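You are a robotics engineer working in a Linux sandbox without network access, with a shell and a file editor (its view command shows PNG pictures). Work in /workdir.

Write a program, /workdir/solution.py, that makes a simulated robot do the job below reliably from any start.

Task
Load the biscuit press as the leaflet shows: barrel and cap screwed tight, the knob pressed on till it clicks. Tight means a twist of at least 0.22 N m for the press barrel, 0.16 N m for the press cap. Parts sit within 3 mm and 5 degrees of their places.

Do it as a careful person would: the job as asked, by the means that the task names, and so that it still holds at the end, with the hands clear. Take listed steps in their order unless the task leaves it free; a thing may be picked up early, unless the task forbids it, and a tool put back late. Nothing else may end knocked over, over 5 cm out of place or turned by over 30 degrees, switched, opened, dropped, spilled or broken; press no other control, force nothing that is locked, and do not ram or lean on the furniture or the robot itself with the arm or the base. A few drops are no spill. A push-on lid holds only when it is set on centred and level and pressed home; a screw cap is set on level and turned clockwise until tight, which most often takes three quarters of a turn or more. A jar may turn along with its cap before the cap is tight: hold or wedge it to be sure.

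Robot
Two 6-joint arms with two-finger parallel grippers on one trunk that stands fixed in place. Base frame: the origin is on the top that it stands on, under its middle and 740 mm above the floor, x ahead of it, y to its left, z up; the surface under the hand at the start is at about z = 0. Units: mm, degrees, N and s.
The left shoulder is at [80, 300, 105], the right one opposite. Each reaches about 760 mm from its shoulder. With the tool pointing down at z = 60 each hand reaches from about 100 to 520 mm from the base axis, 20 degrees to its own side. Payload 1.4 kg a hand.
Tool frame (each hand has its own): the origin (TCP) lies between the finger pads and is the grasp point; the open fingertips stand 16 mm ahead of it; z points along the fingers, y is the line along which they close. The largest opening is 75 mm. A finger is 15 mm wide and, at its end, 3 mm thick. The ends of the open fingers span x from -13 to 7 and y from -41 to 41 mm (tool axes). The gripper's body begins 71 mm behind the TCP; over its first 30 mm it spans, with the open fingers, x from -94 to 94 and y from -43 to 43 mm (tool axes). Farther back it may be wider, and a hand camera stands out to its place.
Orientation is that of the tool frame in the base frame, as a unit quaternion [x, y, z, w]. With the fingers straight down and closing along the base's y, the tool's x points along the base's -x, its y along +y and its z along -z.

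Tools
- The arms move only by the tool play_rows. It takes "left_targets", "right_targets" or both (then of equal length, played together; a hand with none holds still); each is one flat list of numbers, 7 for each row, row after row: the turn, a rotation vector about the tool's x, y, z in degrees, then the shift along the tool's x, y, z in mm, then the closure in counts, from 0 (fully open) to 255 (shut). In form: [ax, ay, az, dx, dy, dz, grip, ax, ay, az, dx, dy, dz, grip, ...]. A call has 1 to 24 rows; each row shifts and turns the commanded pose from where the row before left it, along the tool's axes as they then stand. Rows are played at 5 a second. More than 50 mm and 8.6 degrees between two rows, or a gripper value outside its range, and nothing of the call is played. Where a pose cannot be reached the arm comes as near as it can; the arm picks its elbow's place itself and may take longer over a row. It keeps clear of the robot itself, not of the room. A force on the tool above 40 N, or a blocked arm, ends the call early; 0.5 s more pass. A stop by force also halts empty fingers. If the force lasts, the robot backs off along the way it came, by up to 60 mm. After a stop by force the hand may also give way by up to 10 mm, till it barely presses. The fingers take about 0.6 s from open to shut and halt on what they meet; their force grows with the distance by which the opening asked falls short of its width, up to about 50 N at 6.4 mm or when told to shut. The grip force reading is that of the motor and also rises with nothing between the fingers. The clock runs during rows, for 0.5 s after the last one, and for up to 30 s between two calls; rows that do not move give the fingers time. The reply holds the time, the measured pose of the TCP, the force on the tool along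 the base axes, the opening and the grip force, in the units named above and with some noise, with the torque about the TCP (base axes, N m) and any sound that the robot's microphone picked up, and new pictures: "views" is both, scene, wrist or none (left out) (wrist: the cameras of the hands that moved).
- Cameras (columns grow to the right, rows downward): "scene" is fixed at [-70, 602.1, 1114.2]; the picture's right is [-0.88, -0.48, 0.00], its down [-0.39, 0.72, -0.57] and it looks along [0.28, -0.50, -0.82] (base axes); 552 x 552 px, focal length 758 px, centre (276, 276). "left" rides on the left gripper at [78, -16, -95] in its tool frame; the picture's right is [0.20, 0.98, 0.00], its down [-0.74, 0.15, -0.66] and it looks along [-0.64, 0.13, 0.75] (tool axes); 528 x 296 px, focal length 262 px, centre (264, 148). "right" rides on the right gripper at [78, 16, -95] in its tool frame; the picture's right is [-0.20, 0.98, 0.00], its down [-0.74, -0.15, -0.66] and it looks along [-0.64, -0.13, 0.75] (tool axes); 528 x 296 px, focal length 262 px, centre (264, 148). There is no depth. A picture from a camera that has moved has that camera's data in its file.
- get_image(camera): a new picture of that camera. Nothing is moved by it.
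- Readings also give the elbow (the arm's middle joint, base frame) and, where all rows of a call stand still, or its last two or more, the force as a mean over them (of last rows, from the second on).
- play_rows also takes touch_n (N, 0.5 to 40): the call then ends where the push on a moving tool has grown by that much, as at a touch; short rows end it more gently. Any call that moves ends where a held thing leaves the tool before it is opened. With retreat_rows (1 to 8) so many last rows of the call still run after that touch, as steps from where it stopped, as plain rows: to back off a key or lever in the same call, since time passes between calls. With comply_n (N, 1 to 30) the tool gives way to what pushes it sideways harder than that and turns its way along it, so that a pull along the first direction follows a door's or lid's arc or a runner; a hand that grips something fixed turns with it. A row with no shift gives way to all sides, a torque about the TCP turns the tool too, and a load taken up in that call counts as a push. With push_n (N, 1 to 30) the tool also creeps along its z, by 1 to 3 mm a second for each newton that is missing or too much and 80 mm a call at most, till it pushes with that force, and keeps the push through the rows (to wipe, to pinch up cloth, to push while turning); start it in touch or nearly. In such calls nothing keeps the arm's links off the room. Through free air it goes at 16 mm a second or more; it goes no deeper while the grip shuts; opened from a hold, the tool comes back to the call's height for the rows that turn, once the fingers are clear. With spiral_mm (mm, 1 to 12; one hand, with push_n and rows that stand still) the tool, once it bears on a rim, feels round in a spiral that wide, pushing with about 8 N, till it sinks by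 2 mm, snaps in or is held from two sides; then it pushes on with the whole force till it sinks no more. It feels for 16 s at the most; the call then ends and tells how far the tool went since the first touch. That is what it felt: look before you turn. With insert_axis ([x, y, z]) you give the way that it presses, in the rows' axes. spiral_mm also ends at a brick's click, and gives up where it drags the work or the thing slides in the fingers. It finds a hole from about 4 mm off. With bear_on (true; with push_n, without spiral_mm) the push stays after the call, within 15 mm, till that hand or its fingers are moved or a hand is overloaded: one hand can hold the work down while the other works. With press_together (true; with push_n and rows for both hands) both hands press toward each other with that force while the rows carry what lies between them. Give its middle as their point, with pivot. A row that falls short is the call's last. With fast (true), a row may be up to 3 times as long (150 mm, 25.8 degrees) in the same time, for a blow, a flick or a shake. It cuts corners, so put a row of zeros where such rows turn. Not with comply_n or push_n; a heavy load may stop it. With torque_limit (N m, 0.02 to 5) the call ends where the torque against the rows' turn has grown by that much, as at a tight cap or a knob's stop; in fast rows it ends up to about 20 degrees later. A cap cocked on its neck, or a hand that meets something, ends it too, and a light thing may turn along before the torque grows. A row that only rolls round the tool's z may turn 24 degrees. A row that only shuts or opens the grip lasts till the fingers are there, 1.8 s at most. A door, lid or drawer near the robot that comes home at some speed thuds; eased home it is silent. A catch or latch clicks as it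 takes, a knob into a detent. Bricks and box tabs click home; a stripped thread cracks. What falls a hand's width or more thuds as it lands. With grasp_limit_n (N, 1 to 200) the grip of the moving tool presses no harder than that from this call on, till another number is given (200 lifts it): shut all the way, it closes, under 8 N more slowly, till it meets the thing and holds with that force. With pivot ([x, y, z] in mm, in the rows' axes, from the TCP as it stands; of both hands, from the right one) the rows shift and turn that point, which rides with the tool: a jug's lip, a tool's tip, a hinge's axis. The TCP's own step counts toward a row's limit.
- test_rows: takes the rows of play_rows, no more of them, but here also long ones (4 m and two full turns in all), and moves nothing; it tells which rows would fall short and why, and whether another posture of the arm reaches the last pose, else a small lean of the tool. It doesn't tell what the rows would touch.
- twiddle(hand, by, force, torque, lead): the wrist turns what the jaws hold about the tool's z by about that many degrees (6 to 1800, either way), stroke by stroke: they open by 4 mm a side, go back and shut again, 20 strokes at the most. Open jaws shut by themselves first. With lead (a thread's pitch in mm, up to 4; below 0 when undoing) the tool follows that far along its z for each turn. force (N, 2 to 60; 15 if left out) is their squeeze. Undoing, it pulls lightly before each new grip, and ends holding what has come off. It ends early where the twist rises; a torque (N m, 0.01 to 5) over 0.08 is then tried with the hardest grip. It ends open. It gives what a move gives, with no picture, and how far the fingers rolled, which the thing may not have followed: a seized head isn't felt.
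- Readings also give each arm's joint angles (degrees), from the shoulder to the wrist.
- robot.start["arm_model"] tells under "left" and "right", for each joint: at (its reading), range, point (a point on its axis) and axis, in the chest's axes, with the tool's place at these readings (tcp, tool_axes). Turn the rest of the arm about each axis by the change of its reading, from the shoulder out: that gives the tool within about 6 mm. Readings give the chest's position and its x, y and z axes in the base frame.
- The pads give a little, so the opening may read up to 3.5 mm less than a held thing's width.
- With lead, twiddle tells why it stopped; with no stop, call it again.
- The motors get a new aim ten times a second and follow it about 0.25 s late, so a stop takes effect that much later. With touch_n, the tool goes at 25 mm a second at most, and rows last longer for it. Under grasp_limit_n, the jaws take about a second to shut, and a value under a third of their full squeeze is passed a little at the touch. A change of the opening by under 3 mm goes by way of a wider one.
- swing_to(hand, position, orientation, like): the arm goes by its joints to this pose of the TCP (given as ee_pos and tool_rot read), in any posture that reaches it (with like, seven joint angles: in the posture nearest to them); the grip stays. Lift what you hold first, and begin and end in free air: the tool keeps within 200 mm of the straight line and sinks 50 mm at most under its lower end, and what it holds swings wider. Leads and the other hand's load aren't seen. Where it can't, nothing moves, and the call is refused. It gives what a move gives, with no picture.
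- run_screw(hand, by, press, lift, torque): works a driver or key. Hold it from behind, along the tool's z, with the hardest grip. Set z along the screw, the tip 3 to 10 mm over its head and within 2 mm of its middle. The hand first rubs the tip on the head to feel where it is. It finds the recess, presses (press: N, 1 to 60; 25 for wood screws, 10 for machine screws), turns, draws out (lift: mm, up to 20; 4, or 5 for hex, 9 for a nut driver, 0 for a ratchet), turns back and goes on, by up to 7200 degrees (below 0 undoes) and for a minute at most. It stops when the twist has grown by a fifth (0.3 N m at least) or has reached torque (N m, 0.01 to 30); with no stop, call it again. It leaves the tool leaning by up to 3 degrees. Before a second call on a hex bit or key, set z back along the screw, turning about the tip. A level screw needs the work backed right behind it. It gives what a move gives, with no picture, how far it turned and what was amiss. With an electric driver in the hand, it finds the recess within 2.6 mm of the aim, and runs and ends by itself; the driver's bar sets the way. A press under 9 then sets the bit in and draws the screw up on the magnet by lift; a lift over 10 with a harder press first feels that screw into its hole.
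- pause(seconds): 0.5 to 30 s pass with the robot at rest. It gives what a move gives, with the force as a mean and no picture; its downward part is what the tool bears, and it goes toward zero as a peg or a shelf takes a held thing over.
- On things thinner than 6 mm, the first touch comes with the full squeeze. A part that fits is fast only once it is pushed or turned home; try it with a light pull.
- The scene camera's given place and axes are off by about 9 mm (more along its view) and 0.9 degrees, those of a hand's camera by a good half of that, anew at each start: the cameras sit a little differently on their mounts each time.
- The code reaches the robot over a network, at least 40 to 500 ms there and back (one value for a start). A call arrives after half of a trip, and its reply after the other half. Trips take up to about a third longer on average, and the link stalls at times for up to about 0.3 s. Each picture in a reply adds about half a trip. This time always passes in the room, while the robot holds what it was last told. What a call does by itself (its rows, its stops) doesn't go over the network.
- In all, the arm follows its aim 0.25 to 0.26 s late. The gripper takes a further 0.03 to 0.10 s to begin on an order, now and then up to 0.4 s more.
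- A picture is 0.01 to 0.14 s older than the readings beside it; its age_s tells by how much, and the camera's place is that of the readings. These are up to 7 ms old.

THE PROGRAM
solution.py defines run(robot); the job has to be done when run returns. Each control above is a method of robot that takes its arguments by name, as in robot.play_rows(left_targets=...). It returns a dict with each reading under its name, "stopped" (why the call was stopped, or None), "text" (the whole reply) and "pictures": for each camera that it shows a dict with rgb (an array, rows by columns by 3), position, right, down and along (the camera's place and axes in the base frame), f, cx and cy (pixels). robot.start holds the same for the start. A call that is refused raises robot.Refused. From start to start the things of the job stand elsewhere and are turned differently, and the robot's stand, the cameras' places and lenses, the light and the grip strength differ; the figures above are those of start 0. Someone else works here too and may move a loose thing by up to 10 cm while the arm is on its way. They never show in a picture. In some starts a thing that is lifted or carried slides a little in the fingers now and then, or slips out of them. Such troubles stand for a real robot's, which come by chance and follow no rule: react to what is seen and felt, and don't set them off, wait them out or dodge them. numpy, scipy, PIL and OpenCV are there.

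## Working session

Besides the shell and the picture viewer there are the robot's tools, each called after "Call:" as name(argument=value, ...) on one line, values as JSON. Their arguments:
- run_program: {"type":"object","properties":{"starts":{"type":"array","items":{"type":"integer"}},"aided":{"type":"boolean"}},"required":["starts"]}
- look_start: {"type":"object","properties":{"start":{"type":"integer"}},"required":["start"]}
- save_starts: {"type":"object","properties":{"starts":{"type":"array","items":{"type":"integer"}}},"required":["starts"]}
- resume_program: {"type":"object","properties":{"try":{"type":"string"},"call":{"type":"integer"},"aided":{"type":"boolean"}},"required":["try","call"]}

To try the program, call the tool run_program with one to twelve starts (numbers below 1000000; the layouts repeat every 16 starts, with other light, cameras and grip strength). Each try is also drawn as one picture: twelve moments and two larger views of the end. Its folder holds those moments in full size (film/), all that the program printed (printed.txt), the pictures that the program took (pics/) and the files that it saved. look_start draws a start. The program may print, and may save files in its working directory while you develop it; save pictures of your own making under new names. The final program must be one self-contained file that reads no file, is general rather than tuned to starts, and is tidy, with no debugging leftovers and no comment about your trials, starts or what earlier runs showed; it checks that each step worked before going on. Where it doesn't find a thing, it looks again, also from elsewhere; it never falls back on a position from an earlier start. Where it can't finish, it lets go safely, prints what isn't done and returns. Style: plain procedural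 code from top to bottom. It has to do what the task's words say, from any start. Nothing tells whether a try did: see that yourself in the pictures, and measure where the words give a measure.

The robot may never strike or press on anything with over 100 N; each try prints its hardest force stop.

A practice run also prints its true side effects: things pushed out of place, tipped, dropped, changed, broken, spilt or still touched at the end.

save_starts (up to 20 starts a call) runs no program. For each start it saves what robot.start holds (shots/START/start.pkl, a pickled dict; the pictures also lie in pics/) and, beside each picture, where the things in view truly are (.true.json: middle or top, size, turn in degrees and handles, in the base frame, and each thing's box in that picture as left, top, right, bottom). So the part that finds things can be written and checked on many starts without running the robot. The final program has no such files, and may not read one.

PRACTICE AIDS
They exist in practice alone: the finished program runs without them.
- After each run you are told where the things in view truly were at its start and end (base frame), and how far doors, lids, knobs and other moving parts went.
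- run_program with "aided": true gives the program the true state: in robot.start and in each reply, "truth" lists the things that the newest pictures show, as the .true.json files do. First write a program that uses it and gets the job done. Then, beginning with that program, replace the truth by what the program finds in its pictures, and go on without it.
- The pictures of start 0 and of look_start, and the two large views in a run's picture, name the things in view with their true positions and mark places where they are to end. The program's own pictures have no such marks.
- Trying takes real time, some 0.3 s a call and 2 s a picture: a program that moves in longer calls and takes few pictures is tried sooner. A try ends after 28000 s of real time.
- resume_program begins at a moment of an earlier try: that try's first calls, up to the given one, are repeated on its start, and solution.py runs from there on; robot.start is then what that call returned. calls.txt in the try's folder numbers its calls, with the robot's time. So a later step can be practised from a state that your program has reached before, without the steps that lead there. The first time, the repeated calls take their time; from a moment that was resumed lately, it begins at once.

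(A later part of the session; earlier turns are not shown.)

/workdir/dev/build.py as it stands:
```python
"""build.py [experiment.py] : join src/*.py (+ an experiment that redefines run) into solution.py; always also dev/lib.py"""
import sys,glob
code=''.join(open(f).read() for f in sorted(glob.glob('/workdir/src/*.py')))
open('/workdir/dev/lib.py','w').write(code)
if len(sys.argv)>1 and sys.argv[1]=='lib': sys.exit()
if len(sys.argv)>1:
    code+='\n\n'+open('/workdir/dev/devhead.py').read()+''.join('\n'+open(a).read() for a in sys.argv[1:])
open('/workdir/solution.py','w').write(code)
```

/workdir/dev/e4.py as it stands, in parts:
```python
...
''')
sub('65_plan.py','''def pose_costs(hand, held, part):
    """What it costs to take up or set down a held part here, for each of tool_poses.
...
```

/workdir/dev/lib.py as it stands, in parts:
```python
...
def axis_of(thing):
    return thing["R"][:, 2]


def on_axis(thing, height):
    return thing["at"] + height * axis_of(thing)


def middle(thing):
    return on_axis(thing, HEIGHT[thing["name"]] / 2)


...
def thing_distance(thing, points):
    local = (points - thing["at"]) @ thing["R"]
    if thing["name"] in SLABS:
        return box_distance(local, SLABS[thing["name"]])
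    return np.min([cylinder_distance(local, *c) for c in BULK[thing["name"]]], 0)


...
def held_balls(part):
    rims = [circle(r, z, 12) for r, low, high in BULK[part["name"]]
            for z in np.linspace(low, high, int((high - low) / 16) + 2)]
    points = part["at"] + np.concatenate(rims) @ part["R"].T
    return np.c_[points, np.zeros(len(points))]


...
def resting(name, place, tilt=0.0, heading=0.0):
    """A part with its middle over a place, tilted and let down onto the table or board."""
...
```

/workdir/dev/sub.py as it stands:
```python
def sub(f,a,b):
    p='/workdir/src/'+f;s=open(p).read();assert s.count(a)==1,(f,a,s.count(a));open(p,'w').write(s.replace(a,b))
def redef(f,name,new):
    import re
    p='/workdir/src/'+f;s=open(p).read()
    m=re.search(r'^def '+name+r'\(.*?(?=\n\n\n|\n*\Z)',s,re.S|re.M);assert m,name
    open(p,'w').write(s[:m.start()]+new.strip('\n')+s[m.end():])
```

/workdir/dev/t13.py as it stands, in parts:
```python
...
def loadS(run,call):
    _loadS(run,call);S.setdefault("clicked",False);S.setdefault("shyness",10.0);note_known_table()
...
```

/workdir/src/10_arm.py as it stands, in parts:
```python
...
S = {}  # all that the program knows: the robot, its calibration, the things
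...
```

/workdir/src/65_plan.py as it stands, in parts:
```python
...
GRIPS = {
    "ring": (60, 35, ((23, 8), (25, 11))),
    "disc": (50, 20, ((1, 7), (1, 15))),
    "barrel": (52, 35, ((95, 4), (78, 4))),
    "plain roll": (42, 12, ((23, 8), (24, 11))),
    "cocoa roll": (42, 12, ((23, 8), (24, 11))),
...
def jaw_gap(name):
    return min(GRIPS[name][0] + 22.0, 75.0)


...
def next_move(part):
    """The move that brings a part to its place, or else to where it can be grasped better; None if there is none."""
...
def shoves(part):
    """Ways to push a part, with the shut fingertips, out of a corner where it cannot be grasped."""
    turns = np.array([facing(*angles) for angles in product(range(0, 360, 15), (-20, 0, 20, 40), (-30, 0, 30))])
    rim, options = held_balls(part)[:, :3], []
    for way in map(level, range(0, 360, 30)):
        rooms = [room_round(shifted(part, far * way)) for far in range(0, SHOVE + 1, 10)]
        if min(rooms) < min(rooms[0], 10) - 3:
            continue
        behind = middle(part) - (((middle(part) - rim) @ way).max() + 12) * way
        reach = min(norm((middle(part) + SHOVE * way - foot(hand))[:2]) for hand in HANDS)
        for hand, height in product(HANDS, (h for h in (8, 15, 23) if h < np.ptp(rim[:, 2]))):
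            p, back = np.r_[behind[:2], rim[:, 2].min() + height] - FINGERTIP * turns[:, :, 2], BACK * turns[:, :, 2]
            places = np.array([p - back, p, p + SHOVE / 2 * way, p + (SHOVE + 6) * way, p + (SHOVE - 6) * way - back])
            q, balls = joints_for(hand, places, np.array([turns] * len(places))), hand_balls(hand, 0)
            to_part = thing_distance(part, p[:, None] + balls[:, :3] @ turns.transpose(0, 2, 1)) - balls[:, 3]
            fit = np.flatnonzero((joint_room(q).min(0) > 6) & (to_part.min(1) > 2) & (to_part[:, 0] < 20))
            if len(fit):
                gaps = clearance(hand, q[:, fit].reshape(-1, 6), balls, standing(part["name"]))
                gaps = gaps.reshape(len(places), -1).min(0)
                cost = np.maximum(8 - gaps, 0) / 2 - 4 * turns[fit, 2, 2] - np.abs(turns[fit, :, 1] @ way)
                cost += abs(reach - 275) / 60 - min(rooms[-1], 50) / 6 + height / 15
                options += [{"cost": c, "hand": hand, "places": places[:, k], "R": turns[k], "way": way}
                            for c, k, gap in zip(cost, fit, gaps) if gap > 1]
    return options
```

View /tmp/m.png

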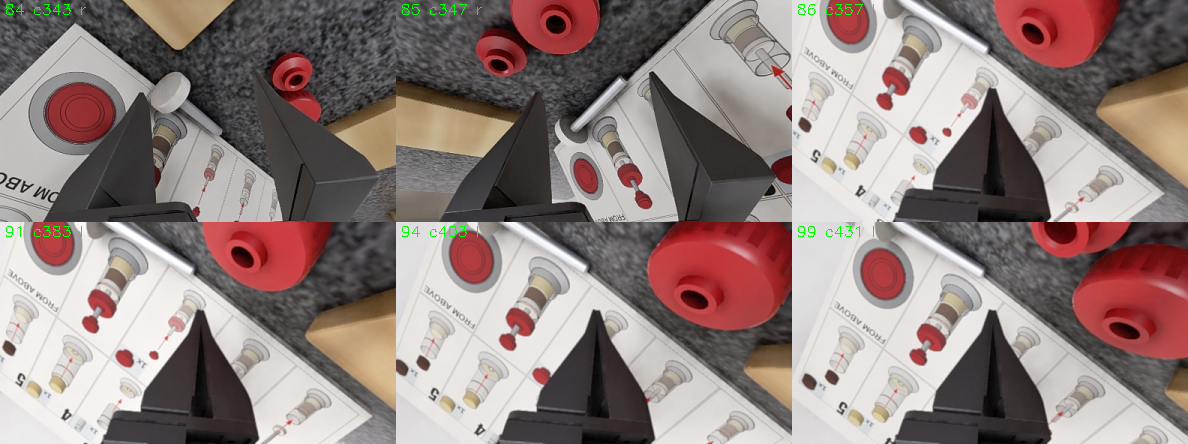

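```bash
cd /workdir/dev; python3 - <<'E'
from sub import *
sub('65_plan.py','''    return min(GRIPS[name][0] + 22.0, 75.0)''','''    """How far the fingers open round a part; less if it lies in a tight spot."""
    return min(GRIPS[name][0] + (22.0 if S["shyness"] else 10.0), 75.0)''')
sub('65_plan.py','''    rim, options = held_balls(part)[:, :3], []
''','''    rim, options = held_balls(part)[:, :3], []
    aim = on_axis(part, 6) if part["name"] == "plunger" else middle(part)
''')
sub('65_plan.py','''        if min(rooms) < min(rooms[0], 10) - 3:
            continue
        behind = middle(part) - (((middle(part) - rim) @ way).max() + 12) * way
''','''        behind = next((p for p in aim - np.arange(75)[:, None] * way if thing_distance(part, p) > 12), None)
        if behind is None or min(rooms) < min(rooms[0], 10) - 3:
            continue
''')
E
python3 build.py lib; cat > t42.py <<'E'
from t13 import *
for c in (472,627):
  loadS('052_start113',c);part=dict(S['things']['plunger'])
  if c==472: part=resting('plunger',[452.4,-101.6],99,87)
  print(part['at'],axis_of(part))
  m=next_move(part);print(m and (m['cost'],m['hand'],m['R'][:,2],S['shyness']));o=shoves(part);print(len(o))
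  for b in sorted(o,key=by_cost)[:2]: print(b['cost'],b['hand'],b['way'],b['R'][:,2].round(2),b['R'][:,1],b['places'][1])
E
OMP_NUM_THREADS=1 python3 t42.py;  grep -v "every row" ../runs/052_start102/dev.txt | cut -c1-165 | grep -B7 -A8 "no free way" | head -30;  grep -v "every row" ../runs/052_start112/dev.txt | cut -c1-165 | grep -B9 -A8 "out of the left"
```

```text
[ 449.7 -153.4   23.2] [ 0.1  1.  -0.2]
(np.float64(25.226278133839386), 'right', array([ 0. ,  0.2, -1. ]), 0.0)
101
5.314793540577288 right [0. 1. 0.] [ 0.5  0.5 -0.7] [-0.2  0.8  0.5] [ 441.6 -175.    25.9]
5.4013098443150955 right [0. 1. 0.] [ 0.4  0.7 -0.7] [-0.4  0.8  0.5] [ 444.2 -176.9   25.9]
[ 458.  -335.    23.5] [-0.1  1.  -0.2]
(np.float64(18.778089656652547), 'right', array([ 0. , -0.5, -0.9]), 0.0)
119
2.622122524328739 right [0. 1. 0.] [ 0.6  0.4 -0.7] [0.  0.9 0.5] [ 447.3 -354.3   25.7]
2.65163162437537 right [0. 1. 0.] [ 0.5  0.5 -0.7] [-0.2  0.8  0.5] [ 449.2 -356.7   25.7]
[309]    in hand ['78l', '79r'] held [ 8.   0.4 27.3] lean 19.8 y0.5 fit 0.53
[309]    again ['78l', '79r'] ring fit 0.42 d [-0.2 -0.3 -0.1]
[311]    lined up F [0.8 2.4 0.3] Tz -0.01 w 41.1 foot [  0.1   0.  131.7] goal [  0.    0.  119.2]
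[312]    lowered 119 F [0.6 0.6 0.1] Tz -0.01 w 41.1 foot [ -0.3   0.1 117.7]
[318]    again ['80l', '81r'] ring fit 0.46 d [ 0.  -0.1 -0.1]
[318]    seated ['80l', '81r'] cocoa roll 0.20 cocoa roll [186.9  53.7  47.5] tilt 0.4@-0 fit 0.18 ring [187.1  53.   -0.3]
[318] ===== put plunger t=661 real=1004
[318] TROUBLE the left arm has no free way < travel park go_to_look look_around locate put_in_place keep_trying run fit 0.18
[318] TROUBLE the left arm has no free way < travel park clear_arms recover keep_trying run fit 0.18
[331]   best_fits ['82l', '83l'] ring [187.1  52.6  -0.1] tilt 0.1@16 fit 0.49 | next [(180, 0.08)]
[331] ===== put plunger t=722 real=1079
[339]   best_fits ['84r', '85r'] plunger [ 158.3 -133.     0.1] tilt 0.0@-57 fit 0.45 | next [(99, np.float64(0.04)), (99, np.float64(0.03))]
[339]   move left cost 1.5 lean 30 world 30 to press
[344]    again ['86l'] plunger fit 0.35 d [ 0.4 -0.7 -0.1]
[346]    again ['87l'] plunger fit 0.34 d [ 0.2 -0.2 -0.1]
[349]    again ['88l'] plunger fit 0.37 d [ 0.   0.  -0.2]
[352]    in hand ['89l'] held [37.7 -0.1 73.4] lean 29.2 y-0.2 fit 0.32
[512] ===== put knob t=806 real=1199
[521]   best_fits ['110l', '111l'] knob [285.4 284.2  -0. ] tilt 0.0@-79 fit 0.60 | next [(60, np.float64(0.4)), (60, np.float64(0.36))]
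[521]   move left cost 3.2 lean 30 world 30 to press
[525]    again ['112l'] knob fit 0.45 d [0.2 0.9 0. ]
[527]    again ['113l'] knob fit 0.41 d [ 0.   0.1 -0.1]
[529]    again ['114l'] knob fit 0.41 d [ 0.2 -0.2 -0.1]
[532]    in hand ['115l'] held [ 4.   0.1 24.5] lean 27.6 y0.1 fit 0.34
[540]    in hand ['117l', '118r'] held [ 4.5  0.1 29.4] lean 11.8 y0.3 fit 0.24
[540]    again ['117l', '118r'] ring fit 0.56 d [ 0.  -0.2 -0.1]
[540] TROUBLE a pose is out of the left arm's reach < aim_for move line_up go_in insert put_in_place keep_trying run fit 0.56
[552]   best_fits ['119r', '120r'] ring [145.5 -61.2   0.1] tilt 0.1@-21 fit 0.56 | next [(180, 0.08)]
[552] ===== put knob t=877 real=1289
[557]    in hand ['121l'] held [ 7.4  0.1 28.5] lean 24.3 y0.2 fit 0.38
[571]   best_fits ['122l', '123l'] knob [210.3  78.2  -0.2] tilt 0.0@-68 fit 0.67 | next [(60, np.float64(0.39)), (60, np.float64(0.38))]
[571]   move left cost 2.6 lean 30 world 30 to press
[575]    again ['124l'] knob fit 0.43 d [0.5 0.4 0.1]
[577]    again ['125l'] knob fit 0.45 d [0.1 0.5 0. ]
[580]    again ['126l'] knob fit 0.40 d [-0.3 -0.3 -0.1]
```

```bash
cd /workdir; ls; ls dev src; wc -l src/*.py
```

```text
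dev
pics
runs
shots
solution.py
src
start0
dev:
__pycache__
build.py
cache
cover.py
devhead.py
e1.py
e2.py
e3.py
e4.py
e5.py
e5a.py
e6.py
e7.py
e8.py
ev.sh
exp_common.py
f.sh
fing.py
fit0.py
fit1.py
fit2.py
fit3.py
go.py
kin.py
kin0.py
lg.py
lib.py
mont.py
offl.py
ortho.py
ov.py
prof.py
rec.py
rs.py
sc.py
sc2.py
sc3.py
sub.py
t1.py
t10.py
t11.py
t12.py
t13.py
t14.py
t15.py
t16.py
t17.py
t18.py
t19.py
t2.py
t20.py
t21.py
t22.py
t23.py
t24.py
t25.py
t26.py
t27.py
t28.py
t29.py
t3.py
t30.py
t31.py
t32.py
t33.py
t34.py
t35.py
t36.py
t37.py
t38.py
t39.py
t4.py
t40.py
t41.py
t42.py
t43.py
t5.py
t6.py
t7.py
t8.py
t9.py
tab0.py
tr.py
trace.py
vw.py
zoom.py

src:
10_arm.py
20_move.py
25_edges.py
30_table.py
40_shapes.py
50_room.py
55_find.py
60_survey.py
65_plan.py
70_look.py
75_handle.py
80_screw.py
90_run.py
   185 src/10_arm.py
   101 src/20_move.py
   114 src/25_edges.py
   278 src/30_table.py
   214 src/40_shapes.py
   206 src/50_room.py
   236 src/55_find.py
    40 src/60_survey.py
   177 src/65_plan.py
   189 src/70_look.py
   248 src/75_handle.py
   102 src/80_screw.py
   160 src/90_run.py
  2250 total
```

```bash
cd /workdir; cat dev/build.py; cat src/10_arm.py src/20_move.py
```

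```text
"""build.py [experiment.py] : join src/*.py (+ an experiment that redefines run) into solution.py; always also dev/lib.py"""
import sys,glob
code=''.join(open(f).read() for f in sorted(glob.glob('/workdir/src/*.py')))
open('/workdir/dev/lib.py','w').write(code)
if len(sys.argv)>1 and sys.argv[1]=='lib': sys.exit()
if len(sys.argv)>1:
    code+='\n\n'+open('/workdir/dev/devhead.py').read()+''.join('\n'+open(a).read() for a in sys.argv[1:])
open('/workdir/solution.py','w').write(code)
"""Load the biscuit press.

The hand cameras are calibrated on the speckle of the table top. The parts are
found by fitting their round shapes to the pictures, stood upright where need
be, and put together in the leaflet's order, each step checked by eye or feel.
"""
import re
from functools import cache
from itertools import islice, product

import cv2
import numpy as np
from scipy.linalg import block_diag
from scipy.ndimage import distance_transform_edt
from scipy.spatial.distance import cdist
from scipy.spatial.transform import Rotation

HANDS = ("left", "right")
SIDE = {"left": 1.0, "right": -1.0}
OTHER = {"left": "right", "right": "left"}
UP = np.array([0.0, 0.0, 1.0])
DOWN = np.diag([-1.0, 1.0, -1.0])

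S = {}  # all that the program knows: the robot, its calibration, the things


class Trouble(Exception):
    """A step did not work out."""


class Bump(Trouble):
    """A hand met something that was not known to be there."""


# ---------------------------------------------------------------- geometry

def rot(degrees):
    return cv2.Rodrigues(np.radians(np.asarray(degrees, float)))[0]


def rotvec(matrix):
    return Rotation.from_matrix(matrix).as_rotvec(degrees=True)


def norm(v):
    return float(np.linalg.norm(v))


def unit(v):
    return np.asarray(v, float) / max(norm(v), 1e-9)


def angle(a, b):
    return float(np.degrees(np.arccos(np.clip(unit(a) @ unit(b), -1, 1))))


def turn_onto(a, b):
    """The shortest turn that takes direction a to direction b."""
    return rot(unit(np.cross(a, b)) * angle(a, b))


def level(bearing):
    return np.array([np.cos(np.radians(bearing)), np.sin(np.radians(bearing)), 0.0])


def bearing_of(v):
    return float(np.degrees(np.arctan2(v[1], v[0])))


def across(axis):
    """Two directions square to an axis and to each other."""
    a = unit(np.cross(axis, UP if abs(axis[2]) < 0.9 else [1.0, 0.0, 0.0]))
    return a, np.cross(axis, a)


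def facing(bearing, lean=0.0, bank=0.0):
    """Fingers down, the camera looking along a bearing; lean raises its gaze."""
    return rot([0, 0, bearing]) @ rot([bank, 0, 0]) @ rot([0, -lean, 0]) @ DOWN


# -------------------------------------------------------------- kinematics

JOINT_LOW = np.array([-148.0, -88.0, 2.0, -88.0, 2.0, -118.0])
JOINT_HIGH = np.array([173.0, 118.0, 150.0, 88.0, 178.0, 118.0])
JOINT_ZERO = np.array([0.0, 0.0, 90.0, 90.0, 90.0, 0.0])
JOINT_POINTS = np.array([[0, 0, 0], [20, 0, 105], [20, 0, 369], [265, 0, 429],
                         [265, 0, 355], [265, 0, 355]], float)
TCP_AT_ZERO = np.array([221.0, 0.0, 188.7])
WRIST_IN_TOOL = np.array([-44.0, 0.0, -166.3])

# How an arm differs from its readings: joint offsets (6), the camera's shift (3)
# and turn (3) on its mount, the give of the joints under weight (3), and the
# tilt (2) and shift (3) of the arm's foot.
ERROR_MEAN = np.array([0] * 12 + [0.35, 0, 0.9, 0, -0.8, 0, 0, -2.0])
ERROR_SPREAD = np.array([2, 0.7, 0.8, 3, 2, 3, 5, 3, 5, 0.5, 0.5, 0.5,
                         0.15, 0.25, 0.2, 0.1, 0.7, 0.5, 0.5, 2.0])
PLAY_SPREAD = np.array([0.1, 0.06, 0.06, 0.12, 0.12, 0.12])


def foot(hand):
    return np.array([60.0, 300.0 * SIDE[hand], 0.0])


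def forward(hand, q):
    """The tool's pose at these joint angles (one set or many), and each joint's place and axis."""
    s, turns = SIDE[hand], np.radians(q - JOINT_ZERO)[..., None, None]
    axes = np.array([[0, 0, -s], [0, 1, 0], [0, 1, 0], [0, 1, 0], [s, 0, 0], [0, 0, s]], float)
    R, t, joints = np.eye(3) + 0 * turns[..., 0, :, :], foot(hand), []
    for k, (point, axis) in enumerate(zip(JOINT_POINTS, axes)):
        (x, y, z), turn, place = axis, turns[..., k, :, :], R @ point + t
        skew = np.array([[0, -z, y], [z, 0, -x], [-y, x, 0]])
        joints.append((place, R @ axis))
        R = R @ (np.eye(3) + np.sin(turn) * skew + (1 - np.cos(turn)) * (skew @ skew))
        t = place - R @ point
    return R @ TCP_AT_ZERO + t, R @ DOWN, joints


def inverse(hand, p, R):
    """The joint angles for one tool pose or many; nan where it is out of reach."""
    x, y, z = np.moveaxis(p + R @ WRIST_IN_TOOL - foot(hand) - JOINT_POINTS[1, 2] * UP, -1, 0)
    yaw = np.arctan2(y, x)
    ahead = np.cos(yaw)[..., None] * R[..., 0, :] + np.sin(yaw)[..., None] * R[..., 1, :]
    aside = np.cos(yaw)[..., None] * R[..., 1, :] - np.sin(yaw)[..., None] * R[..., 0, :]
    pitch, side = np.arctan2(-ahead[..., 2], -R[..., 2, 2]), np.arcsin(np.clip(aside[..., 2], -1, 1))
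    roll = np.arctan2(-aside[..., 0], aside[..., 1])
    out, high = np.hypot(x, y) - 20 + 74 * np.sin(pitch), z + 74 * np.cos(pitch)
    upper, fore = 264.0, np.hypot(245, 60)
    cosine = (out ** 2 + high ** 2 - upper ** 2 - fore ** 2) / (2 * upper * fore)
    bend = np.arccos(np.where(np.abs(cosine) < 0.97, cosine, np.nan))
    shoulder = np.arctan2(out, high) - np.arctan2(fore * np.sin(bend), upper + fore * cosine)
    elbow, s = bend - np.arctan2(245, 60), SIDE[hand]
    turns = [-s * yaw, shoulder, elbow, pitch - shoulder - elbow, s * side, s * roll]
    return JOINT_ZERO + np.degrees(np.stack(turns, -1))


def joint_errors(hand, q, error):
    p, R, joints = forward(hand, q)
    weight = p + R @ [-40, 0, -110]
    levers = [(weight - at)[..., 0] * axis[..., 1] - (weight - at)[..., 1] * axis[..., 0] for at, axis in joints]
    load = np.stack(levers, -1) / 300
    give = np.r_[0, error[12:15], 0.2, 0] * load + np.array([0, 0, 0, 0.1, 0.12, 0.05]) * np.tanh(load / 0.02)
    return error[:6] + give


def true_pose(hand, p, R, q, error, play):
    """Where the tool truly is when it reads (p, R) at joint angles q."""
    p0, R0, _ = forward(hand, q)
    p1, R1, _ = forward(hand, q + joint_errors(hand, q, error) + play)
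    tilt = rot([error[15], error[16], 0])
    p1 = p1 + R1 @ R0.T @ (p - p0)
    return foot(hand) + tilt @ (p1 - foot(hand)) + error[17:20], tilt @ R1 @ R0.T @ R


def joints_for(hand, p, R):
    """The joint readings at which the tool truly has a pose (or many)."""
    error = S["error"][hand]
    tilt = rot([error[15], error[16], 0])
    q = inverse(hand, foot(hand) + (p - error[17:20] - foot(hand)) @ tilt, tilt.T @ R)
    return q - joint_errors(hand, q - error[:6], error) - S["play"][hand]


def joint_room(q):
    """Degrees to the nearest end of a joint's range, or till the wrist comes too near the first joint's axis."""
    upper, fore, wrist = np.moveaxis(np.cumsum(np.radians(q - JOINT_ZERO)[..., 1:4], -1), -1, 0)
    out = 20 + 264 * np.sin(upper) + 245 * np.cos(fore) + 60 * np.sin(fore) - 74 * np.sin(wrist)
    room = np.minimum(np.minimum(q - JOINT_LOW, JOINT_HIGH - q).min(-1), (out - 70) / 5)
    return np.nan_to_num(room, nan=-99.0)


def read_joints(hand):
    return np.delete(np.array(S["read"][hand + "_joint angles"], float), 2)


def read_pose(hand):
    read = S["read"]
    return np.array(read[hand + "_ee_pos"], float), Rotation.from_quat(read[hand + "_tool_rot"]).as_matrix()


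def tool(hand):
    """The tool's true pose now."""
    return true_pose(hand, *read_pose(hand), read_joints(hand), S["error"][hand], S["play"][hand])


def opening(hand):
    return float(S["read"][hand + "_width"])


# ------------------------------------------------------------------ motion

SOFTNESS = np.degrees(1 / np.array([80.0, 80, 80, 10, 10, 10]))  # of the joints, in degrees for a N m


def call(name, **arguments):
    try:
        reply = getattr(S["robot"], name)(**arguments)
    except S["robot"].Refused as refusal:
        S["aim"] = {hand: read_pose(hand) for hand in HANDS}
        raise Trouble("a call was refused (%s)" % refusal) from refusal
    S["read"].update({k: v for k, v in reply.items() if k != "pictures"})
    S["clicked"] |= bool(re.search("snap|click", reply["text"]))
    return reply


def counts(width):
    return float(np.clip(255 * (1 - width / 75), 0, 255))


def rows_through(hand, poses, step):
    """Rows that lead the arm's aim through these poses (as read), in even steps."""
    rows, (p0, R0) = [], S["aim"][hand]
    for p1, R1 in poses:
        turn = rotvec(R0.T @ R1)
        n = int(max(1, np.ceil(norm(turn) / 8.4), np.ceil(norm(p1 - p0) / step)))
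        for i in range(n):
            shift = (R0 @ rot(turn * i / n)).T @ (p1 - p0) / n
            rows.append([*(turn / n), *shift, S["grip"][hand]])
        p0, R0 = p1, R1
    S["aim"][hand] = (p0, R0)
    return rows


def still(hand, n=1):
    return [[0.0] * 6 + [S["grip"][hand]]] * n


def play(rows, **options):
    """Play rows for one hand or both; the reply of the last call."""
    n = max(len(r) for r in rows.values())
    rows = {hand: r + still(hand, n - len(r)) for hand, r in rows.items()}
    for i in range(0, n, 24):
        targets = {hand + "_targets": [float(x) for row in r[i:i + 24] for x in row] for hand, r in rows.items()}
        reply = call("play_rows", **targets, **options)
        if reply["stopped"] or "out of reach" in reply["text"]:
            S["aim"].update({hand: read_pose(hand) for hand in rows})
            break
    for hand in rows:
        check_hold(hand)
    if "out of reach" in reply["text"]:
        raise Trouble("an arm fell short of its aim")
    return reply


def check_hold(hand):
    part = S["held"][hand]
    if part and opening(hand) < GRIPS[part["name"]][0] - 6:
        S["held"][hand], S["things"][part["name"]] = None, resting(part["name"], tool(hand)[0])
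        raise Trouble("the %s slipped out of the fingers" % part["name"])


def levers(hand, q):
    """The joints' torques for each N and N m that the tool bears on something with."""
    p, _, joints = forward(hand, q)
    return np.array([np.r_[np.cross(axis, p - at) / 1000, axis] for at, axis in joints])


def stiffness(hand):
    """The N that it takes to lift the tool by a millimetre."""
    return 0.001 / (np.radians(SOFTNESS) @ levers(hand, read_joints(hand))[:, 2] ** 2)


def aim_for(hand, p, R, push=0.0):
    """The aim that brings the tool to a true pose and has it push straight down there."""
    q = joints_for(hand, p, R)
    if joint_room(q) < -3:
        raise Trouble("a pose is out of the %s arm's reach" % hand)
    return forward(hand, q + S["lag"][hand] - push * SOFTNESS * levers(hand, q)[:, 2])[:2]


def move(hand, p, R, step=20.0, push=0.0, **options):
    """Move the tool in a straight line to a true pose."""
    return play({hand: rows_through(hand, [aim_for(hand, p, R, push)], step)}, **options)


def settle(hand, p, R, within=0.6, tries=8):
    """Take out what the soft joints leave short of a pose in free air; height counts less."""
    for _ in range(tries):
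        p0, R0 = tool(hand)
        if norm((p - p0) * [1, 1, 0.4]) < within and norm(rotvec(R0.T @ R)) < 1:
            return
        S["lag"][hand] = np.clip(S["lag"][hand] + 0.8 * (joints_for(hand, p, R) - joints_for(hand, p0, R0)), -4, 4)
        move(hand, p, R)


def set_jaws(hand, width, **options):
    S["grip"][hand] = counts(width)
    return play({hand: still(hand)}, **options)
```

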